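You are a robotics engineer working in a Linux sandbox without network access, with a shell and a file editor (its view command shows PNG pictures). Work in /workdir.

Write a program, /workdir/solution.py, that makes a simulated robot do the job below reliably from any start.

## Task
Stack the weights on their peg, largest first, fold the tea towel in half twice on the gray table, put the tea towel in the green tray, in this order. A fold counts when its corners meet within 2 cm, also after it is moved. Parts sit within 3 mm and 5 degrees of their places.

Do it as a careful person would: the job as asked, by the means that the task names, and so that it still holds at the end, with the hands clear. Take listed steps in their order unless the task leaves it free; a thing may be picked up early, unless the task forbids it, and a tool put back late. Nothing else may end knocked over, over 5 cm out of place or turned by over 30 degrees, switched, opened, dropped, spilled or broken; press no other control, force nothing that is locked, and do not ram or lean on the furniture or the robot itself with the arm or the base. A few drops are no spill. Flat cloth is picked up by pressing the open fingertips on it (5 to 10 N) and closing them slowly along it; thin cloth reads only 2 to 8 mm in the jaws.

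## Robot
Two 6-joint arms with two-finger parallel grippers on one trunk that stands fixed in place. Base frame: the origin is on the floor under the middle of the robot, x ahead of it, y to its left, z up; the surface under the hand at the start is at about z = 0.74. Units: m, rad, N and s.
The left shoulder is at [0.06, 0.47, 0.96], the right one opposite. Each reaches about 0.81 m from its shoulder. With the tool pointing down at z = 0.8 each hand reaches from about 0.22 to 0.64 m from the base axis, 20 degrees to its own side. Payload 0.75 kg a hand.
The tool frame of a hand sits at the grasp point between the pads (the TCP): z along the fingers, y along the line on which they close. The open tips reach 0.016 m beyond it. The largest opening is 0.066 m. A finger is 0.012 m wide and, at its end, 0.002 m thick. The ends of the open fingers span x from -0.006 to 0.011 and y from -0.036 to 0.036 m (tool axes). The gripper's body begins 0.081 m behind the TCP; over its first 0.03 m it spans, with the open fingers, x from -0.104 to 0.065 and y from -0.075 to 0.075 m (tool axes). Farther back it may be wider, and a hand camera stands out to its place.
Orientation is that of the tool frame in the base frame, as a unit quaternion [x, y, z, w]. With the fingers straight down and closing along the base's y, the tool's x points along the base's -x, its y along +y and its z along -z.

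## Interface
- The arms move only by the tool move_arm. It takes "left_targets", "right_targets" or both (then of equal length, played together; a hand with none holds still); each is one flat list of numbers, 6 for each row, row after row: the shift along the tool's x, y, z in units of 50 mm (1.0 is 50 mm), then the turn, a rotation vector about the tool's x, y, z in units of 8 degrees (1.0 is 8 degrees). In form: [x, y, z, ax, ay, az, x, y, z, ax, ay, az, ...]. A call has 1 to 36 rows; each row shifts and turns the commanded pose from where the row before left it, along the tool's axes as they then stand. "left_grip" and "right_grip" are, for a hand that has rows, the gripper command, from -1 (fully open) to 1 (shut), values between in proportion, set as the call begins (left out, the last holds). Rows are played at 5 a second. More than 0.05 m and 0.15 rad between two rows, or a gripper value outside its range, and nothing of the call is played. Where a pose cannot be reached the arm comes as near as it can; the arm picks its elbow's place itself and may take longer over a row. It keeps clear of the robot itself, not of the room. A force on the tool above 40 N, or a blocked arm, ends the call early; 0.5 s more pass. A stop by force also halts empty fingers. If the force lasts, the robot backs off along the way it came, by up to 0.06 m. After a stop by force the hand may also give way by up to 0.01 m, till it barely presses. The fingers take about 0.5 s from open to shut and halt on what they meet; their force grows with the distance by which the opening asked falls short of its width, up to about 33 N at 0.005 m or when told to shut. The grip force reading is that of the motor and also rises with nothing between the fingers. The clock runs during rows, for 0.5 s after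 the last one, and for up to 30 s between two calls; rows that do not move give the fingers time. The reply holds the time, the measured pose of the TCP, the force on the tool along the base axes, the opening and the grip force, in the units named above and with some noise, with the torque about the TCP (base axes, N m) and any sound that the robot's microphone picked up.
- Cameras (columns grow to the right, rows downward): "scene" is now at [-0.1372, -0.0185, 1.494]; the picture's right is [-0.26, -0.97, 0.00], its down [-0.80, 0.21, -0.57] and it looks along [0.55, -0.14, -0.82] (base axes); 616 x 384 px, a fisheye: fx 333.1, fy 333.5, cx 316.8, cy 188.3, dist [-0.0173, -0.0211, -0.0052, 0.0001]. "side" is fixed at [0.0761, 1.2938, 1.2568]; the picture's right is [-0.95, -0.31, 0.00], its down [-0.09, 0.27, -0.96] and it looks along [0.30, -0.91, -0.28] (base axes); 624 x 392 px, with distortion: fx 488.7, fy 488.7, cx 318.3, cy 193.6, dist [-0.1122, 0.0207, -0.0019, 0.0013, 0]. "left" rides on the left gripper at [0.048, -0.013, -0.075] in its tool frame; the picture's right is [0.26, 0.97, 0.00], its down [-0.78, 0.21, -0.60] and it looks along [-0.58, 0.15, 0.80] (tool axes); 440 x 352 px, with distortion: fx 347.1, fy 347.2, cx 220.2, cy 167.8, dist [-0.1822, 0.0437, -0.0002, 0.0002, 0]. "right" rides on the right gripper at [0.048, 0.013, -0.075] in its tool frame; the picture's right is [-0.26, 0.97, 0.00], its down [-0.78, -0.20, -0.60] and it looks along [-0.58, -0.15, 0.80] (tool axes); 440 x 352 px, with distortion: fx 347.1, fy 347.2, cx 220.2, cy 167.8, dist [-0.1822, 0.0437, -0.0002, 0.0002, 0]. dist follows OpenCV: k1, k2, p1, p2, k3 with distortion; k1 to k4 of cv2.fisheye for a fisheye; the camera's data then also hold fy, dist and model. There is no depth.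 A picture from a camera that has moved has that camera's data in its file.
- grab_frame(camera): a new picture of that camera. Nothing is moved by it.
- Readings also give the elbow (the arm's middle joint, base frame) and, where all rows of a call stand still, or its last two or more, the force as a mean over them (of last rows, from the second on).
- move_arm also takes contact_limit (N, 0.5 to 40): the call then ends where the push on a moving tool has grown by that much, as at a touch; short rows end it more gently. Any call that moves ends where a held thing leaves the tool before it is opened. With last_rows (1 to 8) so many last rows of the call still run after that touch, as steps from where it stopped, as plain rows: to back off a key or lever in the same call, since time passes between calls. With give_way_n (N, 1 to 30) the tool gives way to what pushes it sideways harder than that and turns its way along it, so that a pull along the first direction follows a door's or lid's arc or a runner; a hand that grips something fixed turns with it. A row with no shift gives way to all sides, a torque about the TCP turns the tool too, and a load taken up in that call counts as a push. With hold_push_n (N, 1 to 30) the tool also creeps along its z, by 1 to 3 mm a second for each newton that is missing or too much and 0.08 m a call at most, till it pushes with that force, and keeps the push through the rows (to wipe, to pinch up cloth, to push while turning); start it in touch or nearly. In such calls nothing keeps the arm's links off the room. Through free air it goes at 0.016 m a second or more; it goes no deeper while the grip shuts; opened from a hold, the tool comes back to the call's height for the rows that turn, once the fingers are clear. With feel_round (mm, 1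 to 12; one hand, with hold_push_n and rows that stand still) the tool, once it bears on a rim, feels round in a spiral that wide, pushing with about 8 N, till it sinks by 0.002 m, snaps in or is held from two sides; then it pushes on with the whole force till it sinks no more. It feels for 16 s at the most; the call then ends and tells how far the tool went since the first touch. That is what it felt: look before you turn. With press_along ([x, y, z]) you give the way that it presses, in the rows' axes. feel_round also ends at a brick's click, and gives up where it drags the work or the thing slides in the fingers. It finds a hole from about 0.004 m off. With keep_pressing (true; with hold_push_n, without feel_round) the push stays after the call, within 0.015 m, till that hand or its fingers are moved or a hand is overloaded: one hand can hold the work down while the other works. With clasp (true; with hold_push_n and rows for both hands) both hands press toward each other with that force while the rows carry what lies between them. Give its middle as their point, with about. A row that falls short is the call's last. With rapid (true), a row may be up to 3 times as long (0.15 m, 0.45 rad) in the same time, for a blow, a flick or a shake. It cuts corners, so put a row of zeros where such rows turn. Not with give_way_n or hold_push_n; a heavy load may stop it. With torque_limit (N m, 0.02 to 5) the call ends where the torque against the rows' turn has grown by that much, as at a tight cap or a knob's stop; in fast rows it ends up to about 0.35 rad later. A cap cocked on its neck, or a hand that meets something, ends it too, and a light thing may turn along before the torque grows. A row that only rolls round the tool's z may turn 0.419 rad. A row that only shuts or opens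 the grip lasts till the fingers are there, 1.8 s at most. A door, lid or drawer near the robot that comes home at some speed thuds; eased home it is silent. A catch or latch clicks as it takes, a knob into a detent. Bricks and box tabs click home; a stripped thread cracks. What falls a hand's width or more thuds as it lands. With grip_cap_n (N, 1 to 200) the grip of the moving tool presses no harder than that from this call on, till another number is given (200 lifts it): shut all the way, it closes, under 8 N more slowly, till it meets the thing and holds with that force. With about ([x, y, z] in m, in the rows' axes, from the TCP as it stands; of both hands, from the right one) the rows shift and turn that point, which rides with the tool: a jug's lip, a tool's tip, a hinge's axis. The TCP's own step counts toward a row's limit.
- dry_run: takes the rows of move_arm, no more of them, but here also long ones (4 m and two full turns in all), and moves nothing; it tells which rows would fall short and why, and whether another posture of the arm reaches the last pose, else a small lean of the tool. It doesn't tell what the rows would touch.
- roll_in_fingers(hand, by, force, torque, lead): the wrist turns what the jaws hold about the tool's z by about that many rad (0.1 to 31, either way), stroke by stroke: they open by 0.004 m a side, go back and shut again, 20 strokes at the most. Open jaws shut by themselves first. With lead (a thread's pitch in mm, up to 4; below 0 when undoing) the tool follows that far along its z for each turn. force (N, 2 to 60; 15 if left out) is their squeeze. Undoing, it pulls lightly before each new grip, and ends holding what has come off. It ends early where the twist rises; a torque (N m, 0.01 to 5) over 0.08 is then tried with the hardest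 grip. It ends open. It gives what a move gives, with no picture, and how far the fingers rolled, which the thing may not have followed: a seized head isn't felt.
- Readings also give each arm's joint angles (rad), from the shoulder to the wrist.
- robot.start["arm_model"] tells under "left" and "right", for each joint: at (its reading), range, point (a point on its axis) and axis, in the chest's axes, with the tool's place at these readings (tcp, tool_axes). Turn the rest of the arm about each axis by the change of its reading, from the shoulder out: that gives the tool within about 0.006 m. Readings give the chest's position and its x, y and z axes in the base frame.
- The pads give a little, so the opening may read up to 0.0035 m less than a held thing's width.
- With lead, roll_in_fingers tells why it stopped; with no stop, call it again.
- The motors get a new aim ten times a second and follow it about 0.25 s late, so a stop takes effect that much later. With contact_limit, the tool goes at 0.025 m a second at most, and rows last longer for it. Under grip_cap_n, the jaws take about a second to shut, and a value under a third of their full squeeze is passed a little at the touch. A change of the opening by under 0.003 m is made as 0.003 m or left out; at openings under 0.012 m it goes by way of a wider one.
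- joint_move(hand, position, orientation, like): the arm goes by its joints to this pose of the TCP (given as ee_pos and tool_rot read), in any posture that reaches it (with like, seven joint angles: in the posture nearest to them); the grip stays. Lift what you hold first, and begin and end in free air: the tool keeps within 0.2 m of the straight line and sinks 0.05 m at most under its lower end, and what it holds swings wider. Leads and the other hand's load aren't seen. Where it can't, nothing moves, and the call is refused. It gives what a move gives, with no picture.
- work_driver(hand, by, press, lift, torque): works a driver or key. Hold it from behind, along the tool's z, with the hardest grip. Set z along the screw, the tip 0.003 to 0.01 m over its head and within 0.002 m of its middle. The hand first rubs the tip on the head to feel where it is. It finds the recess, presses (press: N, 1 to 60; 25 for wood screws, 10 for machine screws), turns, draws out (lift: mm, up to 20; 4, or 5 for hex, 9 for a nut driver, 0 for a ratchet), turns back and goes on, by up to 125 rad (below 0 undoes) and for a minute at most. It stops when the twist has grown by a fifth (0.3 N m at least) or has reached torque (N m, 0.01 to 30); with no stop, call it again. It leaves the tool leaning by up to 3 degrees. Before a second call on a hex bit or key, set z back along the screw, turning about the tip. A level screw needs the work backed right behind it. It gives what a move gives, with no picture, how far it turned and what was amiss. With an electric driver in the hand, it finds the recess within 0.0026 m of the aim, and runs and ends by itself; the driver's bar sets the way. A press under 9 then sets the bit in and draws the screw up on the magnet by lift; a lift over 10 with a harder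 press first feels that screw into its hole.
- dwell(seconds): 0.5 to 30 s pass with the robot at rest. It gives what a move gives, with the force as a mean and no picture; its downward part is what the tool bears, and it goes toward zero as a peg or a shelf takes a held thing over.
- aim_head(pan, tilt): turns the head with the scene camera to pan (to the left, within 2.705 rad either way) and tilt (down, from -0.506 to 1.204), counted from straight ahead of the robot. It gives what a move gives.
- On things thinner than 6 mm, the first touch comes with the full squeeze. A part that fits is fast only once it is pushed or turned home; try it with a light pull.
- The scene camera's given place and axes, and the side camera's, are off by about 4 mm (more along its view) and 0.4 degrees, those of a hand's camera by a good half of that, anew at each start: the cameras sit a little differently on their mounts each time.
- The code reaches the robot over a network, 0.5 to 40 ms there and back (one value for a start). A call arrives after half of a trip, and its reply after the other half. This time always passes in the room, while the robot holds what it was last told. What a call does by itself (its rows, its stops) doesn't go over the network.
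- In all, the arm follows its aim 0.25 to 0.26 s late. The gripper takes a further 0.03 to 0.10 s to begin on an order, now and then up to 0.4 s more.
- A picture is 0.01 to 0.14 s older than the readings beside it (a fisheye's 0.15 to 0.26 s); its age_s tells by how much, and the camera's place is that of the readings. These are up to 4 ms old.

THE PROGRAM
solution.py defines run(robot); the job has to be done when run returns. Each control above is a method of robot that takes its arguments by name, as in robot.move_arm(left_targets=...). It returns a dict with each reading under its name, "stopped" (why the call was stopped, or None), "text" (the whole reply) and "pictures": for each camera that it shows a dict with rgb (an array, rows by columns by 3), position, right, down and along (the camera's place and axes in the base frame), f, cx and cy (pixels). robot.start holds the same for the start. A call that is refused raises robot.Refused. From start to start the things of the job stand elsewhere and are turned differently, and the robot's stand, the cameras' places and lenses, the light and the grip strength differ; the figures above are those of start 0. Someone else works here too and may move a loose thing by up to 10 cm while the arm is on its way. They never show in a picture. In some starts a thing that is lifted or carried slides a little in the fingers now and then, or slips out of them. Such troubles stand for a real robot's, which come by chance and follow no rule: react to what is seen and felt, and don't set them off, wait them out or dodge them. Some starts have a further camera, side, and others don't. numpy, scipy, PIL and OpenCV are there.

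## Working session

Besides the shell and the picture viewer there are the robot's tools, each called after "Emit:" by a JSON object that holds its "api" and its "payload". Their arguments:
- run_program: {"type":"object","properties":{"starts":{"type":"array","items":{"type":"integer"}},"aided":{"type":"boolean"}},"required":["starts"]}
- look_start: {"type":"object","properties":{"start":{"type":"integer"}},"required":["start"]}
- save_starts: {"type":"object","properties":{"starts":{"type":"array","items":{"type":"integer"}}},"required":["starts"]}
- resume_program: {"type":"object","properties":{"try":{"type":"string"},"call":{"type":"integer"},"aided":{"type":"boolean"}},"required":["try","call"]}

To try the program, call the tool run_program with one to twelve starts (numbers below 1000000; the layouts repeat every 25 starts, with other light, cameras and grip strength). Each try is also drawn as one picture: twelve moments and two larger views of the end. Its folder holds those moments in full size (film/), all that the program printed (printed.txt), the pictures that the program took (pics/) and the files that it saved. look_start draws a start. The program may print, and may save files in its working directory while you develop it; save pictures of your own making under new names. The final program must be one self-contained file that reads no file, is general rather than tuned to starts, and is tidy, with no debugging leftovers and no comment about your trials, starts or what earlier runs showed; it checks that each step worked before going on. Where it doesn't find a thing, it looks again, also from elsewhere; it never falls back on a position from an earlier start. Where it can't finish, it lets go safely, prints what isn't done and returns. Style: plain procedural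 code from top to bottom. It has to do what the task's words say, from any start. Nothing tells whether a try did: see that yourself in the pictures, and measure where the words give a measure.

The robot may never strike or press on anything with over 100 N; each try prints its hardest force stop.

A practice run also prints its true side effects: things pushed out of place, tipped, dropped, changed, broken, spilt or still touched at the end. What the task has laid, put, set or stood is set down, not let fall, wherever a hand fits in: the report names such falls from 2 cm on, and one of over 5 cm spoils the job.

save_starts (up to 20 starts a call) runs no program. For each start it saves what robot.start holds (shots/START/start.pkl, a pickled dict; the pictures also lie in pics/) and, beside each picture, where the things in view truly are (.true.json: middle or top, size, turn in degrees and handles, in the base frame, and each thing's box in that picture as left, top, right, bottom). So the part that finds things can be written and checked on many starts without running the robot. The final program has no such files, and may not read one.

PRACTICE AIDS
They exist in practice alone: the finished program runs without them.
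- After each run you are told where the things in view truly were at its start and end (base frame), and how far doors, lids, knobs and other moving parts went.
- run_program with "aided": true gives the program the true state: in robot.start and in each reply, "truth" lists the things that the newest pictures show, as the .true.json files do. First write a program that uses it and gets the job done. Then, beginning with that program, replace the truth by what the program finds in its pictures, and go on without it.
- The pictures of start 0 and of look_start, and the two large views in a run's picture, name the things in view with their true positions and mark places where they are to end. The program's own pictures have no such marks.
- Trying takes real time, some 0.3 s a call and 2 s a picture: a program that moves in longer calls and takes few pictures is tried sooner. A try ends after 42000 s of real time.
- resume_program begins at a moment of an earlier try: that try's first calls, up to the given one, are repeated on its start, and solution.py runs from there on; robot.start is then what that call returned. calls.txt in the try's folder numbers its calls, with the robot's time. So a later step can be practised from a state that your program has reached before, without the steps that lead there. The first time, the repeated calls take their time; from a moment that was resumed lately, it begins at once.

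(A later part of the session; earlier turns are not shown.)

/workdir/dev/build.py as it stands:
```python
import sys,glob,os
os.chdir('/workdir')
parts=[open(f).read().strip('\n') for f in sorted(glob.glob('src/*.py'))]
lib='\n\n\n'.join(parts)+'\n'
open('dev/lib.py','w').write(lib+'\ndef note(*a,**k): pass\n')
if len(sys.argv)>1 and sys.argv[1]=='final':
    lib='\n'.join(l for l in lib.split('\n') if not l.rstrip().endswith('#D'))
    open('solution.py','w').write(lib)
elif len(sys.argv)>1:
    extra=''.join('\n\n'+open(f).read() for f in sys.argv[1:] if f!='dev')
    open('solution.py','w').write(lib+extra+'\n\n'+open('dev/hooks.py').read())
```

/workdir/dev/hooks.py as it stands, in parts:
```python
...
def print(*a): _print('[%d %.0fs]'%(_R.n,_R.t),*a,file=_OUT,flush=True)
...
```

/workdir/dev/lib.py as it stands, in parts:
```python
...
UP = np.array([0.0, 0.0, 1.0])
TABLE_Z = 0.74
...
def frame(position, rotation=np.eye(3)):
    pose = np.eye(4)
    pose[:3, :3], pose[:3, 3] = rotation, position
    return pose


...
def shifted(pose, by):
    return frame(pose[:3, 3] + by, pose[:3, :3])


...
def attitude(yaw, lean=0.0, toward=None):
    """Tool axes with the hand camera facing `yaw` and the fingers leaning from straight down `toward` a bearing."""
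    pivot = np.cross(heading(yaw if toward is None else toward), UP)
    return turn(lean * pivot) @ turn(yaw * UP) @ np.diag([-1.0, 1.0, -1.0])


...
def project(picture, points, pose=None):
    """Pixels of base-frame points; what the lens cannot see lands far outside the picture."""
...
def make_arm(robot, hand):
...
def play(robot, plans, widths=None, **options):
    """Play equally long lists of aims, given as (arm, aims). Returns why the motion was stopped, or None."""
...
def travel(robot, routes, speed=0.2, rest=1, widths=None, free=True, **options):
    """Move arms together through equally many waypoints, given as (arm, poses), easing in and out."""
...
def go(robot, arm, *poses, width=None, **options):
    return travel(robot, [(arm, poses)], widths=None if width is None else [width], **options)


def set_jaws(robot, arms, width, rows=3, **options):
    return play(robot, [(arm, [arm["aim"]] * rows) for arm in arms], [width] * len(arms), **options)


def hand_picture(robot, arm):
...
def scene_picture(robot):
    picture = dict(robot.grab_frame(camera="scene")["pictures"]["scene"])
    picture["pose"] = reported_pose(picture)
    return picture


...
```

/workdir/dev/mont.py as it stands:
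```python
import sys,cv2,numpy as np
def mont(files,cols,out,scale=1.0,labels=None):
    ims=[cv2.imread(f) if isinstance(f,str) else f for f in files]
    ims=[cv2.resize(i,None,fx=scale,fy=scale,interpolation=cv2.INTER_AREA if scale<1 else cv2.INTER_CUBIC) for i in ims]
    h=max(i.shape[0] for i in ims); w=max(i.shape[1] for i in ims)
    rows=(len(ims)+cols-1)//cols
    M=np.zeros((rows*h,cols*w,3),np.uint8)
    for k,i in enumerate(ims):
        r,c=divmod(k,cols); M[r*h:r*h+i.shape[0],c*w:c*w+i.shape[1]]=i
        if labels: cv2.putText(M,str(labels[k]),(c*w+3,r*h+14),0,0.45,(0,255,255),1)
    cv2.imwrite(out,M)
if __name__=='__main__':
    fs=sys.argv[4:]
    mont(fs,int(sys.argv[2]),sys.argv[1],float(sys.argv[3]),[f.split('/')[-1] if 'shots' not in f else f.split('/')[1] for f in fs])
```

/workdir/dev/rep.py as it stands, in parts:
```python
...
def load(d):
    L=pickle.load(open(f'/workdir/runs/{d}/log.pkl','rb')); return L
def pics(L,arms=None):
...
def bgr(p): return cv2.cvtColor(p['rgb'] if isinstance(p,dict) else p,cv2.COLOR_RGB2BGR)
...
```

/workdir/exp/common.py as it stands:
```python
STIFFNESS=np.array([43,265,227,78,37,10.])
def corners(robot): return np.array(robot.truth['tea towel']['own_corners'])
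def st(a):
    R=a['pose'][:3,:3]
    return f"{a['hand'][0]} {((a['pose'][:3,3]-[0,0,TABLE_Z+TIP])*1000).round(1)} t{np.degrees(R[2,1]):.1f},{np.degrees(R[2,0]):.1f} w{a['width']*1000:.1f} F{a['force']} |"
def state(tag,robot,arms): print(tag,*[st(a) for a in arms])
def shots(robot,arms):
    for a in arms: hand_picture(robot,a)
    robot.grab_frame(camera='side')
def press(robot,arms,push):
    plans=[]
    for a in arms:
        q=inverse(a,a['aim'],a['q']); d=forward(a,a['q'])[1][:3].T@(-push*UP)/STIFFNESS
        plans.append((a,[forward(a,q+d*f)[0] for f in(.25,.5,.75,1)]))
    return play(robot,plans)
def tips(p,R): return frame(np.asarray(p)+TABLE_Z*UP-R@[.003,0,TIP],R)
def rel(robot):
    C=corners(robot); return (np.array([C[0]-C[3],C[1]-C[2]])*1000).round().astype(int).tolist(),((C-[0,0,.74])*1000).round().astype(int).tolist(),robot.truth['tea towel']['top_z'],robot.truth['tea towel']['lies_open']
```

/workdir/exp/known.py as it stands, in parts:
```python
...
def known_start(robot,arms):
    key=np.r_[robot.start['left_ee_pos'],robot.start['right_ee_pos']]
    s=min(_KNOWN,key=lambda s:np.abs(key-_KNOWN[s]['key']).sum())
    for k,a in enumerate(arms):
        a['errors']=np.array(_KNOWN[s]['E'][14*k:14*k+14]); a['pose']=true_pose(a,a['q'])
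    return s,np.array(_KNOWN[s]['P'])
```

Emit:
{"api": "run_program", "payload": {"starts": [0,10,9,2,7,24], "aided": true}}

```text
start 0: the program ran to its end; ended at 10 s after 9 calls; force stops 0; side effects: tea towel is still touched; picture: runs/011_start0/film.png
truly, at the start (base frame, m): peg stand middle [0.592, 0.283, 0.795], turned -162.0 degrees; blue pattern weight middle [0.38, 0.424, 0.756], turned 70.0 degrees; orange pattern weight middle [0.428, 0.293, 0.756], turned 91.0 degrees; purple pattern weight middle [0.285, 0.287, 0.754], turned -162.0 degrees; yellow pattern weight middle [0.531, 0.411, 0.756], turned -64.0 degrees; red pattern weight middle [0.619, 0.416, 0.747], turned -62.0 degrees; tea towel middle [0.482, -0.017, 0.741], its own corners [[0.321, 0.213, 0.741], [0.322, -0.23, 0.741], [0.637, -0.24, 0.742], [0.637, 0.203, 0.741]], 100% lying open; gray table top [0.632, -0.18, 0.74], turned 90.0 degrees; linen tray top [0.487, -0.432, 0.744], turned -101.0 degrees; weights board middle [0.442, 0.338, 0.744], turned 91.0 degrees
truly, at the end (base frame, m): peg stand middle [0.592, 0.283, 0.795], turned -162.0 degrees; blue pattern weight middle [0.38, 0.424, 0.756], turned 70.0 degrees; orange pattern weight middle [0.428, 0.293, 0.756], turned 91.0 degrees; purple pattern weight middle [0.285, 0.287, 0.754], turned -162.0 degrees; yellow pattern weight middle [0.531, 0.411, 0.756], turned -64.0 degrees; red pattern weight middle [0.619, 0.416, 0.747], turned -62.0 degrees; tea towel middle [0.482, -0.013, 0.741], its own corners [[0.339, 0.218, 0.741], [0.327, -0.226, 0.741], [0.637, -0.232, 0.742], [0.616, 0.21, 0.741]], 97% lying open; gray table top [0.632, -0.18, 0.74], turned 90.0 degrees; linen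 tray top [0.487, -0.432, 0.744], turned -101.0 degrees; weights board middle [0.442, 0.338, 0.744], turned 91.0 degrees; green tray middle [0.487, -0.432, 0.755], turned -101.0 degrees; foam pad middle [0.627, 0.175, 0.433], turned -90.0 degrees; foam pad middle [0.627, 0.09, 0.433], turned -90.0 degrees; thread stand board middle [0.672, -0.18, 0.433], turned -90.0 degrees; foam pad middle [0.712, 0.175, 0.433], turned -90.0 degrees; spindle middle [0.787, 0.165, 0.474], turned -90.0 degrees

start 10: the program ran to its end; ended at 15 s after 9 calls; force stops 0; side effects: tea towel is still touched; picture: runs/011_start10/film.png
truly, at the start (base frame, m): peg stand middle [0.617, 0.24, 0.792], turned -57.0 degrees; blue pattern weight middle [0.453, 0.34, 0.756], turned 21.0 degrees; orange pattern weight middle [0.442, 0.24, 0.754], turned 91.0 degrees; purple pattern weight middle [0.294, 0.302, 0.754], turned 67.0 degrees; yellow pattern weight middle [0.615, 0.379, 0.752], turned -8.0 degrees; red pattern weight middle [0.538, 0.448, 0.753], turned -175.0 degrees; tea towel middle [0.471, -0.003, 0.741], its own corners [[0.309, 0.227, 0.741], [0.311, -0.217, 0.741], [0.627, -0.226, 0.742], [0.625, 0.217, 0.741]], 100% lying open; gray table top [0.632, -0.18, 0.74], turned 90.0 degrees; linen tray top [0.613, -0.431, 0.744], turned -102.0 degrees
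truly, at the end (base frame, m): peg stand middle [0.616, 0.239, 0.792], turned -57.0 degrees; blue pattern weight middle [0.453, 0.34, 0.756], turned 21.0 degrees; orange pattern weight middle [0.442, 0.24, 0.754], turned 91.0 degrees; purple pattern weight middle [0.294, 0.302, 0.754], turned 67.0 degrees; yellow pattern weight middle [0.615, 0.379, 0.752], turned -8.0 degrees; red pattern weight middle [0.538, 0.448, 0.753], turned -175.0 degrees; tea towel middle [0.471, -0.006, 0.741], its own corners [[0.306, 0.215, 0.741], [0.343, -0.226, 0.741], [0.607, -0.228, 0.742], [0.617, 0.216, 0.741]], 95% lying open; gray table top [0.632, -0.18, 0.74], turned 90.0 degrees; linen tray top [0.613, -0.431, 0.744], turned -102.0 degrees; weights board middle [0.451, 0.343, 0.744], turned 92.0 degrees; green tray middle [0.613, -0.431, 0.755], turned -102.0 degrees

start 9: the program ran to its end; ended at 39 s after 32 calls; force stops 0; side effects: tea towel is still touched; picture: runs/011_start9/film.png
truly, at the start (base frame, m): peg stand middle [0.317, 0.406, 0.795], turned -172.0 degrees; blue pattern weight middle [0.456, 0.31, 0.756], turned -177.0 degrees; orange pattern weight middle [0.614, 0.393, 0.753], turned 12.0 degrees; purple pattern weight middle [0.338, 0.278, 0.756], turned -174.0 degrees; yellow pattern weight middle [0.613, 0.316, 0.753], turned -90.0 degrees; red pattern weight middle [0.427, 0.252, 0.756], turned -97.0 degrees; tea towel middle [0.479, -0.013, 0.741], its own corners [[0.314, 0.214, 0.741], [0.323, -0.229, 0.741], [0.638, -0.233, 0.742], [0.63, 0.209, 0.741]], 100% lying open; gray table top [0.632, -0.18, 0.74], turned 90.0 degrees; linen tray top [0.591, -0.407, 0.744], turned -66.0 degrees; weights board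 middle [0.452, 0.345, 0.744], turned 90.0 degrees
truly, at the end (base frame, m): peg stand middle [0.317, 0.406, 0.795], turned -172.0 degrees; blue pattern weight middle [0.456, 0.31, 0.756], turned -177.0 degrees; orange pattern weight middle [0.614, 0.393, 0.753], turned 12.0 degrees; purple pattern weight middle [0.338, 0.278, 0.756], turned -174.0 degrees; yellow pattern weight middle [0.613, 0.316, 0.753], turned -90.0 degrees; red pattern weight middle [0.427, 0.252, 0.756], turned -97.0 degrees; tea towel middle [0.416, -0.001, 0.743], its own corners [[0.349, 0.221, 0.741], [0.324, -0.16, 0.741], [0.353, -0.224, 0.741], [0.349, 0.213, 0.741]], 50% lying open; gray table top [0.632, -0.18, 0.74], turned 90.0 degrees; linen tray top [0.591, -0.407, 0.744], turned -66.0 degrees; weights board middle [0.452, 0.345, 0.744], turned 90.0 degrees; green tray middle [0.591, -0.407, 0.755], turned -66.0 degrees

start 2: the program ran to its end; ended at 63 s after 58 calls; force stops 0; side effects: none; picture: runs/011_start2/film.png
truly, at the start (base frame, m): peg stand middle [0.672, 0.369, 0.793], turned 82.0 degrees; blue pattern weight middle [0.34, 0.391, 0.753], turned 134.0 degrees; orange pattern weight middle [0.497, 0.255, 0.756], turned -150.0 degrees; purple pattern weight middle [0.423, 0.314, 0.756], turned -87.0 degrees; yellow pattern weight middle [0.49, 0.383, 0.756], turned 88.0 degrees; red pattern weight middle [0.546, 0.4, 0.756], turned 56.0 degrees; tea towel middle [0.557, -0.019, 0.741], its own corners [[0.396, 0.211, 0.741], [0.397, -0.232, 0.741], [0.712, -0.242, 0.742], [0.712, 0.201, 0.741]], 100% lying open; gray table top [0.682, -0.18, 0.74], turned 90.0 degrees; linen tray top [0.644, -0.425, 0.744], turned -99.0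 degrees; weights board middle [0.503, 0.338, 0.744], turned 88.0 degrees
truly, at the end (base frame, m): peg stand middle [0.672, 0.369, 0.793], turned 82.0 degrees; blue pattern weight middle [0.34, 0.391, 0.753], turned 134.0 degrees; orange pattern weight middle [0.497, 0.255, 0.756], turned -150.0 degrees; purple pattern weight middle [0.423, 0.314, 0.756], turned -87.0 degrees; yellow pattern weight middle [0.49, 0.383, 0.756], turned 88.0 degrees; red pattern weight middle [0.546, 0.4, 0.756], turned 56.0 degrees; tea towel middle [0.42, -0.014, 0.758], its own corners [[0.325, 0.002, 0.742], [0.395, -0.033, 0.745], [0.447, -0.059, 0.741], [0.425, 0.018, 0.741]], 20% lying open; gray table top [0.682, -0.18, 0.74], turned 90.0 degrees; linen tray top [0.644, -0.425, 0.744], turned -99.0 degrees; weights board middle [0.503, 0.338, 0.744], turned 88.0 degrees

start 7: the program ran to its end; ended at 60 s after 58 calls; force stops 0; side effects: none; picture: runs/011_start7/film.png
truly, at the start (base frame, m): peg stand middle [0.614, 0.397, 0.793], turned 98.0 degrees; blue pattern weight middle [0.425, 0.473, 0.756], turned -80.0 degrees; orange pattern weight middle [0.384, 0.398, 0.756], turned 10.0 degrees; purple pattern weight middle [0.352, 0.486, 0.756], turned -63.0 degrees; yellow pattern weight middle [0.485, 0.329, 0.752], turned 12.0 degrees; red pattern weight middle [0.546, 0.526, 0.756], turned 92.0 degrees; tea towel middle [0.471, 0.097, 0.741], its own corners [[0.309, 0.327, 0.741], [0.311, -0.116, 0.741], [0.627, -0.126, 0.742], [0.625, 0.318, 0.741]], 100% lying open; gray table top [0.632, -0.08, 0.74], turned 90.0 degrees; linen tray top [0.494, -0.308, 0.744], turned -109.0 degrees; weights board middle [0.446, 0.438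, 0.744], turned 92.0 degrees
truly, at the end (base frame, m): peg stand middle [0.614, 0.397, 0.793], turned 98.0 degrees; blue pattern weight middle [0.425, 0.473, 0.756], turned -80.0 degrees; orange pattern weight middle [0.384, 0.398, 0.756], turned 10.0 degrees; purple pattern weight middle [0.352, 0.486, 0.756], turned -63.0 degrees; yellow pattern weight middle [0.484, 0.328, 0.752], turned 7.0 degrees; red pattern weight middle [0.546, 0.526, 0.756], turned 92.0 degrees; tea towel middle [0.43, 0.057, 0.745], its own corners [[0.337, 0.162, 0.741], [0.357, 0.142, 0.742], [0.388, 0.19, 0.741], [0.371, 0.162, 0.741]], 28% lying open; gray table top [0.632, -0.08, 0.74], turned 90.0 degrees; linen tray top [0.494, -0.308, 0.744], turned -109.0 degrees; weights board middle [0.446, 0.438, 0.744], turned 92.0 degrees; green tray middle [0.494, -0.308, 0.755], turned -109.0 degrees

start 24: the program ran to its end; ended at 61 s after 58 calls; force stops 0; side effects: none; picture: runs/011_start24/film.png
truly, at the start (base frame, m): peg stand middle [0.591, 0.307, 0.795], turned 87.0 degrees; blue pattern weight middle [0.301, 0.292, 0.756], turned 16.0 degrees; orange pattern weight middle [0.465, 0.177, 0.756], turned 170.0 degrees; purple pattern weight middle [0.366, 0.218, 0.756], turned 107.0 degrees; yellow pattern weight middle [0.292, 0.181, 0.755], turned -12.0 degrees; red pattern weight middle [0.578, 0.192, 0.756], turned 101.0 degrees; tea towel middle [0.466, -0.12, 0.741], its own corners [[0.305, 0.11, 0.741], [0.306, -0.333, 0.741], [0.622, -0.343, 0.742], [0.62, 0.1, 0.741]], 100% lying open; gray table top [0.632, -0.28, 0.74], turned 90.0 degrees; linen tray top [0.553, -0.553, 0.744], turned -90.0 degrees; weights board middle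 [0.447, 0.244, 0.744], turned 89.0 degrees
truly, at the end (base frame, m): peg stand middle [0.591, 0.307, 0.795], turned 87.0 degrees; blue pattern weight middle [0.301, 0.292, 0.756], turned 16.0 degrees; orange pattern weight middle [0.465, 0.177, 0.756], turned 170.0 degrees; purple pattern weight middle [0.366, 0.218, 0.756], turned 107.0 degrees; yellow pattern weight middle [0.292, 0.181, 0.755], turned -12.0 degrees; red pattern weight middle [0.578, 0.192, 0.756], turned 101.0 degrees; tea towel middle [0.424, -0.115, 0.753], its own corners [[0.344, -0.017, 0.741], [0.391, -0.043, 0.748], [0.432, -0.126, 0.741], [0.47, -0.022, 0.741]], 25% lying open; gray table top [0.632, -0.28, 0.74], turned 90.0 degrees; linen tray top [0.553, -0.553, 0.744], turned -90.0 degrees; weights board middle [0.447, 0.244, 0.744], turned 89.0 degrees
```

```bash
cd /workdir && for s in 0 10 9 2 7 24; do echo == $s; grep -E "press|shut|up|fold" runs/011_start$s/out.txt | cut -c1-170; done; python3 - <<'E'
import sys,glob; sys.path.insert(0,'dev')
from rep import *
ims=[];lab=[]
for s in (2,7,24):
    L=load(f'011_start{s}'); arms,P=pics(L)
    Q=[p for p in P if p['hand']=='side']; S=[p for p in P if p['hand']=='scene']
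    cy=S[0]['T']['tea towel']['centre'][1]
    c=project(Q[0],[.42,cy,.83]).astype(int); d=project(S[0],[.42,cy,.78]).astype(int)
    for k in (0,2,3,4,5,7): ims.append(bgr(Q[k])[max(0,c[1]-100):c[1]+90,c[0]-120:c[0]+120])
    for k in (0,2,3,4,5,7): ims.append(bgr(S[k])[max(0,d[1]-100):d[1]+90,d[0]-120:d[0]+120])
mont(ims,6,'view/c4.png',1.1)
E
```

```text
== 0
[4 9s] press l [478.2 173.3   2.3] t0.0,0.3 w31.8 F[ 0.9 -1.  13.2] | r [ 479.  -201.5    2.6] t0.1,0.2 w31.8 F[ 2.5 -0.4 16.8] |
[7 10s] shut  l [478.  173.5   2.3] t0.1,0.5 w2.2 F[ 0.8 -0.7 16.5] | r [ 478.7 -201.     2.6] t0.1,0.1 w0.0 F[ 3.1  0.9 16.9] |
== 10
[4 9s] press l [464.3 188.7  -0.3] t-0.3,0.3 w32.2 F[ 1.1 -1.1 14.6] | r [ 468.3 -187.5    2.4] t0.2,0.2 w32.0 F[ 1.   0.8 14. ] |
[7 15s] shut  l [464.  189.6  -0.5] t-0.5,0.7 w0.0 F[-0.3 -0.4 13.8] | r [ 467.  -187.5    2.4] t0.4,0.2 w2.0 F[0.4 0.5 9.3] |
== 9
[4 9s] press l [467.1 177.5  -1. ] t-0.5,0.3 w36.2 F[ 6.3 -3.8 13.8] | r [ 480.4 -193.5    3.9] t-0.0,-0.2 w36.0 F[ 0.2  0.2 16.2] |
[7 10s] shut  l [466.3 177.7  -1.3] t-0.6,0.4 w2.4 F[ 2.7 -2.4 13.8] | r [ 478.6 -191.4    3.8] t-0.0,-0.4 w7.6 F[-0.8 -0.6 13.9] |
[14 13s] up ([[1, 6, 2], [-28, 40, 11]], [[478, 206, 46], [454, -200, 62], [482, -240, 51], [477, 200, 44]], 0.942, 0.13)
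[25 23s] fold1 ([[-1, 8, 0], [-27, 64, 0]], [[349, 213, 1], [321, -168, 1], [348, -232, 1], [350, 205, 1]], 0.77, 0.5)
[29 33s] press l [422.4   6.5   1.8] t0.3,0.5 w36.0 F[-2.4  2.8  9.1] |
[31 39s] shut  l [421.7   4.9   1.4] t0.2,0.5 w0.8 F[ 2.6 -5.  12. ] |
== 2
[4 8s] press l [553.  171.1   2. ] t-0.4,0.4 w40.0 F[-2.7  0.6 13.2] | r [ 554.1 -203.5    1.8] t0.2,0.3 w40.3 F[-1.1 -1.3 11.8] |
[7 14s] shut  l [553.2 171.9   1.5] t-0.5,0.4 w2.6 F[ 2.7 -1.9 17.2] | r [ 553.3 -203.5    1.4] t0.5,0.2 w3.8 F[-1.3 -0.1 14. ] |
[14 17s] up ([[-5, 12, 3], [-3, 13, -1]], [[543, 215, 49], [557, -226, 44], [560, -239, 45], [548, 203, 46]], 0.943, 0.06)
[25 29s] fold1 ([[-3, 14, 0], [-4, 12, 1]], [[340, 214, 1], [339, -228, 2], [343, -240, 1], [343, 200, 1]], 0.756, 0.54)
[29 39s] press r [421.3 -14.7   1.7] t-0.4,0.4 w40.0 F[-0.5 -1.7 15.5] |
[31 44s] shut  r [419.8 -12.6   1.5] t-0.2,0.4 w4.2 F[ 3.2  4.5 16. ] |
[42 49s] up ([[-64, -61, 27], [-32, 6, 50]], [[371, -58, 28], [430, -71, 51], [462, -77, 1], [435, 3, 1]], 1.003, 0.13)
[58 63s] fold2 ([[-100, -16, 1], [-52, 26, 4]], [[325, 2, 2], [395, -33, 5], [447, -59, 1], [425, 18, 1]], 0.797, 0.2)
== 7
[4 9s] press l [464.4 289.3  -0.7] t-0.5,0.4 w63.2 F[ 4.  -1.3  9.4] | r [467.5 -86.3   2.2] t-0.0,0.1 w62.9 F[ 2.3  2.3 14.1] |
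[7 14s] shut  l [463.6 289.   -0.7] t-0.5,0.4 w5.6 F[ 2.3 -0.5 12.9] | r [465.9 -84.5   2.3] t-0.0,0.1 w3.7 F[ 0.2  1.5 15.1] |
[14 18s] up ([[-26, 19, -9], [-4, 20, -14]], [[454, 323, 56], [474, -112, 60], [478, -132, 74], [480, 304, 65]], 0.943, 0.15)
[25 28s] fold1 ([[-27, 13, 0], [-6, 13, 1]], [[349, 328, 1], [349, -111, 2], [355, -124, 1], [376, 315, 1]], 0.767, 0.5)
[29 38s] press l [436.1 104.2  -1.2] t0.4,0.5 w62.0 F[ 3.6 -3.  15.4] |
[31 41s] shut  l [434.4 104.2  -1.1] t0.7,0.6 w8.4 F[-1.1  1.3 14.2] |
[42 46s] up ([[-25, 16, 5], [-23, -19, 36]], [[346, 116, 62], [361, 74, 63], [384, 93, 27], [371, 100, 57]], 1.015, 0.06)
[58 60s] fold2 ([[-34, 0, 0], [-31, -48, 1]], [[337, 162, 1], [357, 142, 2], [388, 190, 1], [371, 162, 1]], 0.772, 0.28)
== 24
[4 9s] press l [461.7  70.7   2. ] t-0.1,0.3 w48.0 F[ 3.1 -3.2 12.9] | r [ 460.6 -303.9    0.3] t0.5,0.3 w48.3 F[3.1 0.6 8.9] |
[7 14s] shut  l [460.6  70.2   1.8] t-0.1,0.3 w3.7 F[ 4.3 -4.2 16.8] | r [ 460.4 -304.1    0.1] t0.7,0.2 w2.5 F[ 2.   0.8 13. ] |
[14 17s] up ([[-3, 12, 2], [-8, 13, 0]], [[465, 111, 46], [462, -330, 48], [470, -343, 48], [468, 99, 44]], 0.945, 0.08)
[25 28s] fold1 ([[-1, 12, 0], [-2, 13, 1]], [[339, 112, 1], [339, -330, 2], [341, -343, 1], [340, 100, 1]], 0.756, 0.53)
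[29 37s] press r [ 418.7 -116.3    0.8] t-0.4,0.3 w48.0 F[ 2.3  1.6 14.7] |
[31 43s] shut  r [ 416.9 -115.1    0.8] t-0.4,0.3 w3.7 F[ 3.3  3.7 13.7] |
[42 47s] up ([[-102, -50, 29], [-35, 58, 38]], [[369, -110, 30], [401, -126, 39], [436, -184, 1], [471, -60, 1]], 1.002, 0.11)
[58 61s] fold2 ([[-126, 5, 0], [-41, 83, 7]], [[344, -17, 1], [391, -43, 8], [432, -126, 1], [470, -22, 1]], 0.787, 0.25)
```

View /workdir/view/c4.png

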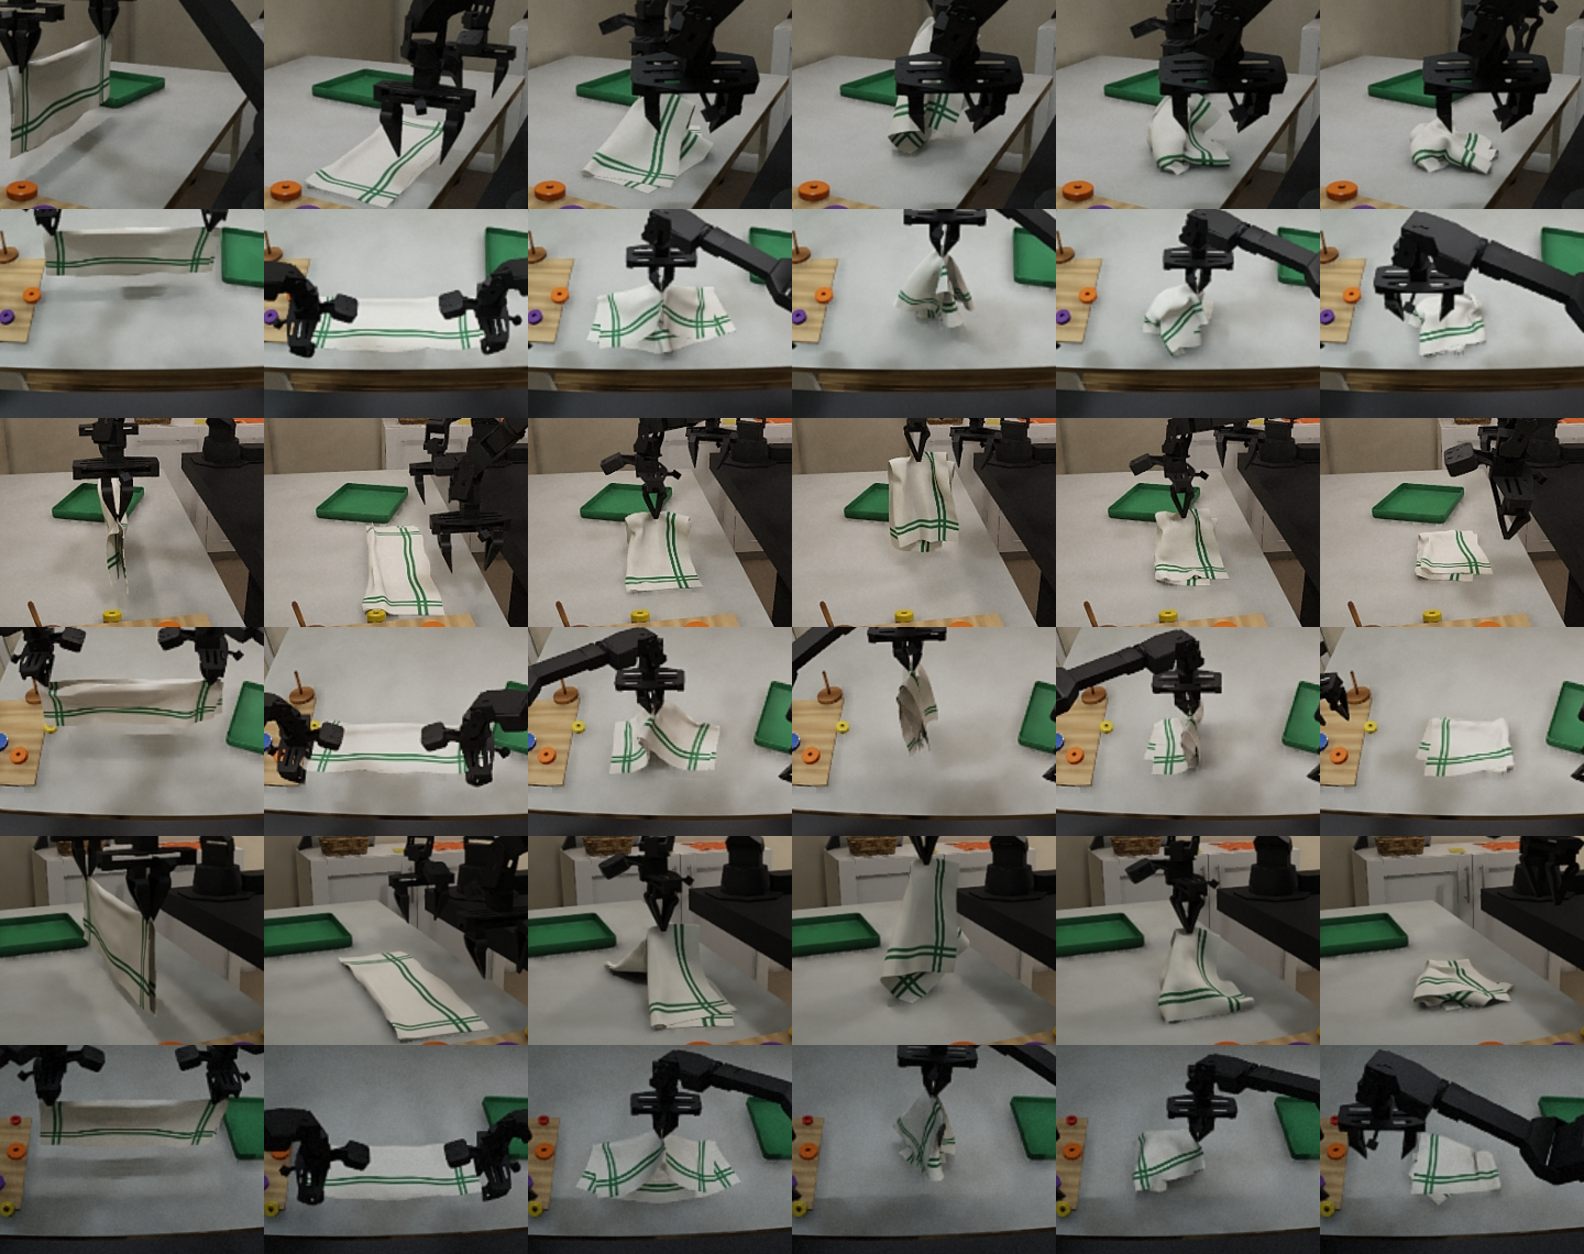

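```bash
cd /workdir
cat > exp/cloth5.py <<'E'
def run(robot):
    arms=[make_arm(robot,h) for h in('left','right')]
    s,SP=known_start(robot,arms)
    robot.aim_head(pan=0.0,tilt=0.88)
    C0=corners(robot)
    RS=[attitude(-np.pi/2),attitude(np.pi/2)]
    P=[(C0[0]+C0[3])/2*[1,1,0]-[0,.032,0],(C0[1]+C0[2])/2*[1,1,0]+[0,.032,0]]
    A=arms
    def mv(offs,**k): return travel(robot,[(a,[tips(p+o,R) for o in offs]) for a,p,R in zip(A,P,RS)],**k)
    def look(tag): shots(robot,arms); scene_picture(robot); print(tag,rel(robot))
    w=.046
    mv([UP*.1],widths=[w,w]); mv([UP*.004],speed=.08)
    press(robot,A,12); state('press',robot,A); [hand_picture(robot,a) for a in A]
    set_jaws(robot,A,0,rows=1,grip_cap_n=30); state('shut ',robot,A); [hand_picture(robot,a) for a in A]
    if min(a['width'] for a in A)<.001: return
    mv([[0,0,.19]],speed=.1)
    for p in P: p[0]=.30
    mv([[-.02,0,.19],[0,0,.16],[.04,0,.135],[.16,0,.025],[.18,0,.008]],speed=.1)
    set_jaws(robot,A,.066,rows=1); mv([UP*.05],speed=.1); look('fold1')
    # nudge
    C=corners(robot); P=[C[0]*[1,1,0]+[.032,-.047,0],C[1]*[1,1,0]+[.032,.032,0]]
    mv([UP*.03,UP*.004],widths=[0,0],speed=.1); press(robot,A,5); state('nudge',robot,A)
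    play(robot,[(a,[shifted(a['aim'],[0,-.004*k,0]) for k in(1,2,3,4,4)]) for a in A]); state('nudge',robot,A)
    mv([[0,-.012,.05]],widths=[.066]*2); look('nudged')
    C=corners(robot); inset,across={0:(.032,.079),10:(.047,.079),9:(.032,.047),2:(.047,.047),7:(.036,.063),24:(.036,.079)}[s]
    yend=min(C[:,1].mean()+.02,.0)
    go(robot,arms[0],frame([.21,yend+.02,TABLE_Z+.085],attitude(0,.45)))
    w=inset+.012; ye=max(C[1,1],C[2,1])
    A=[arms[1]]; a=A[0]; RS=[attitude(0)]; P=[np.array([C[1:3,0].mean()+across,ye+inset,0])]
    w+=abs(C[1,1]-C[2,1]); w=min(w,.066)
    mv([[0,-w/2,.06]],widths=[w]); mv([[0,-w/2,.004]],speed=.08); press(robot,A,11); state('press',robot,A); hand_picture(robot,a)
    n=int((w-.014)/.008)+1; d=(w-.014)/n
    for k in range(n): play(robot,[(a,[shifted(a['aim'],[0,d/2,0])])],[w-d*(k+1)],grip_cap_n=200)
    hand_picture(robot,a)
    play(robot,[(a,[shifted(a['aim'],[0,.005,0])]*2)],[0]); state('shut ',robot,A); look('shut2')
    C=corners(robot); L=.443-inset; yl=yend+inset
    mv([[0,0,.05]],speed=.1); P[0][1]=yl-.25
    mv([[0,0,.17]],speed=.12); look('up')
    C=corners(robot); P=[np.array([C[[0,3],0].mean()+across,C[[0,3],1].mean()-inset,0])]
    mv([[0,-.16,.165],[0,-.07,.085]],speed=.12); look('half')
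    mv([[0,-.015,.03],[0,0,.012]],speed=.1); state('down',robot,A); look('down')
    set_jaws(robot,A,.066,rows=1); look('open'); mv([UP*.08,[-.05,0,.15]],speed=.1); look('fold2')
E
python3 dev/build.py exp/known.py exp/common.py exp/cloth5.py
```

```text
(no output)
```

Emit:
{"api": "run_program", "payload": {"starts": [0,10,9,2,7,24], "aided": true}}

```text
start 0: the program ran to its end; ended at 65 s after 68 calls; force stops 0; side effects: none; picture: runs/012_start0/film.png
truly, at the start (base frame, m): peg stand middle [0.592, 0.283, 0.795], turned -162.0 degrees; blue pattern weight middle [0.38, 0.424, 0.756], turned 70.0 degrees; orange pattern weight middle [0.428, 0.293, 0.756], turned 91.0 degrees; purple pattern weight middle [0.285, 0.287, 0.754], turned -162.0 degrees; yellow pattern weight middle [0.531, 0.411, 0.756], turned -64.0 degrees; red pattern weight middle [0.619, 0.416, 0.747], turned -62.0 degrees; tea towel middle [0.482, -0.017, 0.741], its own corners [[0.321, 0.213, 0.741], [0.322, -0.23, 0.741], [0.637, -0.24, 0.742], [0.637, 0.203, 0.741]], 100% lying open; gray table top [0.632, -0.18, 0.74], turned 90.0 degrees; linen tray top [0.487, -0.432, 0.744], turned -101.0 degrees; weights board middle [0.442, 0.338, 0.744], turned 91.0 degrees
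truly, at the end (base frame, m): peg stand middle [0.592, 0.283, 0.795], turned -162.0 degrees; blue pattern weight middle [0.38, 0.424, 0.756], turned 70.0 degrees; orange pattern weight middle [0.428, 0.293, 0.756], turned 91.0 degrees; purple pattern weight middle [0.285, 0.287, 0.754], turned -162.0 degrees; yellow pattern weight middle [0.531, 0.411, 0.756], turned -64.0 degrees; red pattern weight middle [0.619, 0.416, 0.747], turned -62.0 degrees; tea towel middle [0.382, -0.012, 0.747], its own corners [[0.317, 0.117, 0.741], [0.317, 0.063, 0.744], [0.307, 0.052, 0.793], [0.32, 0.105, 0.741]], 28% lying open; gray table top [0.632, -0.18, 0.74], turned 90.0 degrees; linen tray top [0.487, -0.432, 0.744], turned -101.0 degrees; weights board middle [0.442, 0.338, 0.744], turned 91.0 degrees

start 10: the program ran to its end; ended at 68 s after 69 calls; force stops 0; side effects: none; picture: runs/012_start10/film.png
truly, at the start (base frame, m): peg stand middle [0.617, 0.24, 0.792], turned -57.0 degrees; blue pattern weight middle [0.453, 0.34, 0.756], turned 21.0 degrees; orange pattern weight middle [0.442, 0.24, 0.754], turned 91.0 degrees; purple pattern weight middle [0.294, 0.302, 0.754], turned 67.0 degrees; yellow pattern weight middle [0.615, 0.379, 0.752], turned -8.0 degrees; red pattern weight middle [0.538, 0.448, 0.753], turned -175.0 degrees; tea towel middle [0.471, -0.003, 0.741], its own corners [[0.309, 0.227, 0.741], [0.311, -0.217, 0.741], [0.627, -0.226, 0.742], [0.625, 0.217, 0.741]], 100% lying open; gray table top [0.632, -0.18, 0.74], turned 90.0 degrees; linen tray top [0.613, -0.431, 0.744], turned -102.0 degrees
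truly, at the end (base frame, m): peg stand middle [0.615, 0.238, 0.792], turned -57.0 degrees; blue pattern weight middle [0.453, 0.34, 0.756], turned 21.0 degrees; orange pattern weight middle [0.442, 0.24, 0.754], turned 91.0 degrees; purple pattern weight middle [0.294, 0.302, 0.754], turned 67.0 degrees; yellow pattern weight middle [0.615, 0.379, 0.752], turned -8.0 degrees; red pattern weight middle [0.538, 0.448, 0.753], turned -175.0 degrees; tea towel middle [0.409, -0.012, 0.745], its own corners [[0.339, 0.116, 0.741], [0.314, 0.068, 0.743], [0.312, 0.055, 0.743], [0.343, 0.105, 0.741]], 30% lying open; gray table top [0.632, -0.18, 0.74], turned 90.0 degrees; linen tray top [0.613, -0.431, 0.744], turned -102.0 degrees; weights board middle [0.451, 0.343, 0.744], turned 92.0 degrees

start 9: the program ran to its end; ended at 67 s after 68 calls; force stops 0; side effects: none; picture: runs/012_start9/film.png
truly, at the start (base frame, m): peg stand middle [0.317, 0.406, 0.795], turned -172.0 degrees; blue pattern weight middle [0.456, 0.31, 0.756], turned -177.0 degrees; orange pattern weight middle [0.614, 0.393, 0.753], turned 12.0 degrees; purple pattern weight middle [0.338, 0.278, 0.756], turned -174.0 degrees; yellow pattern weight middle [0.613, 0.316, 0.753], turned -90.0 degrees; red pattern weight middle [0.427, 0.252, 0.756], turned -97.0 degrees; tea towel middle [0.479, -0.013, 0.741], its own corners [[0.314, 0.214, 0.741], [0.323, -0.229, 0.741], [0.638, -0.233, 0.742], [0.63, 0.209, 0.741]], 100% lying open; gray table top [0.632, -0.18, 0.74], turned 90.0 degrees; linen tray top [0.591, -0.407, 0.744], turned -66.0 degrees; weights board middle [0.452, 0.345, 0.744], turned 90.0 degrees
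truly, at the end (base frame, m): peg stand middle [0.317, 0.406, 0.795], turned -172.0 degrees; blue pattern weight middle [0.456, 0.31, 0.756], turned -177.0 degrees; orange pattern weight middle [0.614, 0.393, 0.753], turned 12.0 degrees; purple pattern weight middle [0.338, 0.278, 0.756], turned -174.0 degrees; yellow pattern weight middle [0.613, 0.316, 0.753], turned -90.0 degrees; red pattern weight middle [0.427, 0.252, 0.756], turned -97.0 degrees; tea towel middle [0.39, -0.007, 0.747], its own corners [[0.336, 0.125, 0.741], [0.327, 0.103, 0.746], [0.317, 0.065, 0.756], [0.337, 0.111, 0.741]], 28% lying open; gray table top [0.632, -0.18, 0.74], turned 90.0 degrees; linen tray top [0.591, -0.407, 0.744], turned -66.0 degrees; weights board middle [0.452, 0.345, 0.744], turned 90.0 degrees

start 2: the program ran to its end; ended at 69 s after 69 calls; force stops 0; side effects: none; picture: runs/012_start2/film.png
truly, at the start (base frame, m): peg stand middle [0.672, 0.369, 0.793], turned 82.0 degrees; blue pattern weight middle [0.34, 0.391, 0.753], turned 134.0 degrees; orange pattern weight middle [0.497, 0.255, 0.756], turned -150.0 degrees; purple pattern weight middle [0.423, 0.314, 0.756], turned -87.0 degrees; yellow pattern weight middle [0.49, 0.383, 0.756], turned 88.0 degrees; red pattern weight middle [0.546, 0.4, 0.756], turned 56.0 degrees; tea towel middle [0.557, -0.019, 0.741], its own corners [[0.396, 0.211, 0.741], [0.397, -0.232, 0.741], [0.712, -0.242, 0.742], [0.712, 0.201, 0.741]], 100% lying open; gray table top [0.682, -0.18, 0.74], turned 90.0 degrees; linen tray top [0.644, -0.425, 0.744], turned -99.0 degrees; weights board middle [0.503, 0.338, 0.744], turned 88.0 degrees
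truly, at the end (base frame, m): peg stand middle [0.672, 0.369, 0.793], turned 82.0 degrees; blue pattern weight middle [0.34, 0.391, 0.753], turned 134.0 degrees; orange pattern weight middle [0.497, 0.255, 0.756], turned -150.0 degrees; purple pattern weight middle [0.423, 0.314, 0.756], turned -87.0 degrees; yellow pattern weight middle [0.49, 0.383, 0.756], turned 88.0 degrees; red pattern weight middle [0.546, 0.4, 0.756], turned 56.0 degrees; tea towel middle [0.399, -0.029, 0.748], its own corners [[0.332, 0.103, 0.741], [0.346, 0.064, 0.758], [0.356, 0.021, 0.785], [0.337, 0.079, 0.741]], 27% lying open; gray table top [0.682, -0.18, 0.74], turned 90.0 degrees; linen tray top [0.644, -0.425, 0.744], turned -99.0 degrees; weights board middle [0.503, 0.338, 0.744], turned 88.0 degrees

start 7: the program ran to its end; ended at 69 s after 69 calls; force stops 0; side effects: none; picture: runs/012_start7/film.png
truly, at the start (base frame, m): peg stand middle [0.614, 0.397, 0.793], turned 98.0 degrees; blue pattern weight middle [0.425, 0.473, 0.756], turned -80.0 degrees; orange pattern weight middle [0.384, 0.398, 0.756], turned 10.0 degrees; purple pattern weight middle [0.352, 0.486, 0.756], turned -63.0 degrees; yellow pattern weight middle [0.485, 0.329, 0.752], turned 12.0 degrees; red pattern weight middle [0.546, 0.526, 0.756], turned 92.0 degrees; tea towel middle [0.471, 0.097, 0.741], its own corners [[0.309, 0.327, 0.741], [0.311, -0.116, 0.741], [0.627, -0.126, 0.742], [0.625, 0.318, 0.741]], 100% lying open; gray table top [0.632, -0.08, 0.74], turned 90.0 degrees; linen tray top [0.494, -0.308, 0.744], turned -109.0 degrees; weights board middle [0.446, 0.438, 0.744], turned 92.0 degrees
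truly, at the end (base frame, m): peg stand middle [0.614, 0.397, 0.793], turned 99.0 degrees; blue pattern weight middle [0.425, 0.473, 0.756], turned -80.0 degrees; orange pattern weight middle [0.384, 0.398, 0.756], turned 10.0 degrees; purple pattern weight middle [0.352, 0.486, 0.756], turned -63.0 degrees; yellow pattern weight middle [0.483, 0.328, 0.752], turned 5.0 degrees; red pattern weight middle [0.546, 0.526, 0.756], turned 92.0 degrees; tea towel middle [0.389, -0.009, 0.748], its own corners [[0.325, 0.119, 0.741], [0.323, 0.088, 0.769], [0.31, 0.046, 0.743], [0.328, 0.106, 0.741]], 27% lying open; gray table top [0.632, -0.08, 0.74], turned 90.0 degrees; linen tray top [0.494, -0.308, 0.744], turned -109.0 degrees; green tray middle [0.494, -0.308, 0.755], turned -109.0 degrees; weights board middle [0.446, 0.438, 0.744], turned 92.0 degrees

start 24: the program ran to its end; ended at 66 s after 68 calls; force stops 0; side effects: none; picture: runs/012_start24/film.png
truly, at the start (base frame, m): peg stand middle [0.591, 0.307, 0.795], turned 87.0 degrees; blue pattern weight middle [0.301, 0.292, 0.756], turned 16.0 degrees; orange pattern weight middle [0.465, 0.177, 0.756], turned 170.0 degrees; purple pattern weight middle [0.366, 0.218, 0.756], turned 107.0 degrees; yellow pattern weight middle [0.292, 0.181, 0.755], turned -12.0 degrees; red pattern weight middle [0.578, 0.192, 0.756], turned 101.0 degrees; tea towel middle [0.466, -0.12, 0.741], its own corners [[0.305, 0.11, 0.741], [0.306, -0.333, 0.741], [0.622, -0.343, 0.742], [0.62, 0.1, 0.741]], 100% lying open; gray table top [0.632, -0.28, 0.74], turned 90.0 degrees; linen tray top [0.553, -0.553, 0.744], turned -90.0 degrees; weights board middle [0.447, 0.244, 0.744],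 turned 89.0 degrees
truly, at the end (base frame, m): peg stand middle [0.591, 0.307, 0.795], turned 87.0 degrees; blue pattern weight middle [0.301, 0.292, 0.756], turned 16.0 degrees; orange pattern weight middle [0.465, 0.177, 0.756], turned 170.0 degrees; purple pattern weight middle [0.366, 0.218, 0.756], turned 107.0 degrees; yellow pattern weight middle [0.292, 0.181, 0.755], turned -12.0 degrees; red pattern weight middle [0.578, 0.192, 0.756], turned 101.0 degrees; tea towel middle [0.407, -0.099, 0.745], its own corners [[0.332, 0.012, 0.741], [0.343, 0.014, 0.747], [0.344, 0.012, 0.749], [0.334, 0.001, 0.741]], 27% lying open; gray table top [0.632, -0.28, 0.74], turned 90.0 degrees; linen tray top [0.553, -0.553, 0.744], turned -90.0 degrees; weights board middle [0.447, 0.244, 0.744], turned 89.0 degrees
```

```bash
cd /workdir && for s in 0 10 9 2 7 24; do echo == $s; grep -E "shut|nudged|fold1|down \(" runs/012_start$s/out.txt | cut -c1-150 | sed 's/, /,/g'; done; python3 - <<'E'
import sys,glob; sys.path.insert(0,'dev')
from rep import *
ims=[];lab=[]
for s in (0,10,9,2,7,24):
    L=load(f'012_start{s}'); arms,P=pics(L)
    Q=[p for p in P if p['hand']=='left']; R=[p for p in P if p['hand']=='right']
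    ims+=[bgr(R[-7]),bgr(R[-6])]+[bgr(Q[k])[::-1,::-1] for k in(-4,-3,-1)]
mont(ims,5,'view/c5.png',.68)
E
```

```text
== 0
[7 14s] shut  l [477.5 173.6   2.4] t0.2,0.6 w4.8 F[ 1.6 -0.3 16.8] | r [ 479.6 -200.5    2.6] t0.0,-0.2 w1.9 F[ 2.5  1.5 14.4] |
[17 27s] fold1 ([[-3,12,0],[-1,14,1]],[[338,216,1],[332,-223,2],[333,-237,1],[341,204,1]],0.755,0.53)
[25 33s] nudged ([[-4,12,0],[-2,14,1]],[[322,204,1],[305,-235,2],[307,-249,1],[326,192,1]],0.755,0.53)
[38 51s] shut  r [ 387.2 -212.6    3.1] t-0.2,0.4 w3.0 F[-2.8 -6.3 12.9] |
[42 51s] shut2 ([[-4,13,0],[-11,18,27]],[[323,196,1],[314,-235,28],[325,-253,1],[327,183,1]],0.771,0.5)
[58 61s] down ([[-3,12,0],[8,75,5]],[[317,117,1],[326,74,25],[318,-1,20],[320,105,1]],0.786,0.28)
== 10
[7 15s] shut  l [463.1 188.9  -0.6] t-0.6,0.5 w5.2 F[-1.  -1.1 15.2] | r [ 466.9 -187.7    2.2] t0.4,-0.0 w3.4 F[ 0.8  0.9 13.8] |
[17 28s] fold1 ([[-1,11,0],[-4,12,1]],[[356,232,1],[345,-210,2],[349,-222,1],[357,221,1]],0.756,0.52)
[25 34s] nudged ([[-2,12,0],[-3,12,1]],[[346,222,1],[336,-221,2],[339,-233,1],[348,210,1]],0.755,0.53)
[39 55s] shut  r [ 417.8 -185.7    5.3] t-0.6,0.4 w2.7 F[-3.5 -2.7  0.4] |
[43 55s] shut2 ([[-2,12,0],[-13,11,10]],[[347,209,1],[359,-226,11],[372,-237,1],[349,197,1]],0.773,0.49)
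[59 64s] down ([[-4,11,0],[-11,12,14]],[[339,116,1],[336,-16,21],[347,-28,7],[343,105,1]],0.782,0.29)
== 9
[7 14s] shut  l [466.4 178.4  -1.3] t-0.6,0.4 w2.8 F[ 4.  -3.1 13.1] | r [ 478.7 -192.4    3.8] t-0.0,-0.2 w8.0 F[-1.  -1.5 17.4] |
[17 27s] fold1 ([[-2,13,0],[-7,14,1]],[[348,224,1],[330,-217,2],[337,-231,1],[350,211,1]],0.757,0.53)
[25 34s] nudged ([[-2,14,0],[-7,14,1]],[[349,215,1],[311,-226,2],[318,-240,1],[351,201,1]],0.757,0.53)
[38 53s] shut  r [ 363.8 -200.5    7.1] t0.3,0.2 w2.8 F[-2.5 -1.9  0.4] |
[42 53s] shut2 ([[-2,14,0],[-8,8,28]],[[345,203,1],[316,-202,35],[324,-210,7],[347,189,1]],0.775,0.49)
[58 63s] down ([[-1,14,0],[-9,14,26]],[[336,125,1],[310,47,42],[319,33,16],[337,111,1]],0.785,0.28)
== 2
[7 14s] shut  l [554.5 172.6   1.7] t-0.2,0.2 w6.4 F[ 2.6 -1.3 14.9] | r [ 555.  -203.4    1.7] t0.4,0.1 w7.7 F[-0.6 -1.  12.7] |
[17 29s] fold1 ([[-3,27,0],[-20,24,0]],[[341,216,1],[350,-225,1],[370,-249,1],[344,189,1]],0.766,0.52)
[25 35s] nudged ([[-3,27,0],[-22,25,0]],[[341,205,1],[354,-236,1],[376,-261,1],[344,178,1]],0.766,0.53)
[39 56s] shut  r [ 409.1 -199.4   -0.5] t-0.7,1.2 w2.9 F[-2.9 -4.7 10.5] |
[43 56s] shut2 ([[-4,26,0],[-17,0,23]],[[340,194,1],[374,-220,32],[391,-220,9],[344,168,1]],0.781,0.48)
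[59 65s] down ([[-5,25,0],[-13,40,10]],[[332,104,1],[342,54,36],[355,14,26],[337,79,1]],0.791,0.27)
== 7
[7 14s] shut  l [463.8 289.2  -0.8] t-0.5,0.2 w1.9 F[ 2.   0.4 11.7] | r [468.1 -86.3   2. ] t0.1,0.0 w2.5 F[ 2.4  2.5 13.2] |
[17 27s] fold1 ([[-3,13,0],[-4,14,1]],[[342,330,1],[339,-112,2],[343,-126,1],[345,317,1]],0.764,0.52)
[25 34s] nudged ([[-3,14,0],[-3,14,1]],[[346,318,1],[317,-123,2],[320,-137,1],[349,304,1]],0.756,0.53)
[39 55s] shut  r [383.  -96.8   2.2] t-0.4,0.8 w6.2 F[-1.9 -6.3 13.9] |
[43 55s] shut2 ([[-2,14,0],[-10,18,15]],[[344,306,1],[327,-110,34],[337,-128,19],[346,292,1]],0.774,0.5)
[59 65s] down ([[-4,13,0],[0,29,32]],[[324,119,1],[315,56,45],[315,27,13],[328,106,1]],0.789,0.27)
== 24
[7 14s] shut  l [460.7  70.6   1.8] t-0.1,0.5 w2.5 F[ 2.6 -1.8 13.7] | r [ 460.8 -302.8   -0. ] t0.2,0.3 w2.5 F[ 3.5  1.6 12.2] |
[17 27s] fold1 ([[-2,12,0],[-2,13,1]],[[341,112,1],[338,-330,2],[340,-343,1],[343,100,1]],0.756,0.53)
[25 34s] nudged ([[-2,11,0],[-1,12,1]],[[337,99,1],[327,-342,2],[328,-354,1],[339,88,1]],0.755,0.53)
[38 52s] shut  r [ 403.2 -313.     0.4] t-0.6,0.8 w2.7 F[-2.8 -3.8 11.2] |
[42 52s] shut2 ([[-2,12,0],[-10,16,19]],[[338,91,1],[332,-336,29],[342,-352,10],[340,79,1]],0.771,0.49)
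[58 61s] down ([[-2,12,0],[2,43,25]],[[332,12,1],[346,-7,43],[344,-50,18],[334,0,1]],0.79,0.26)
```

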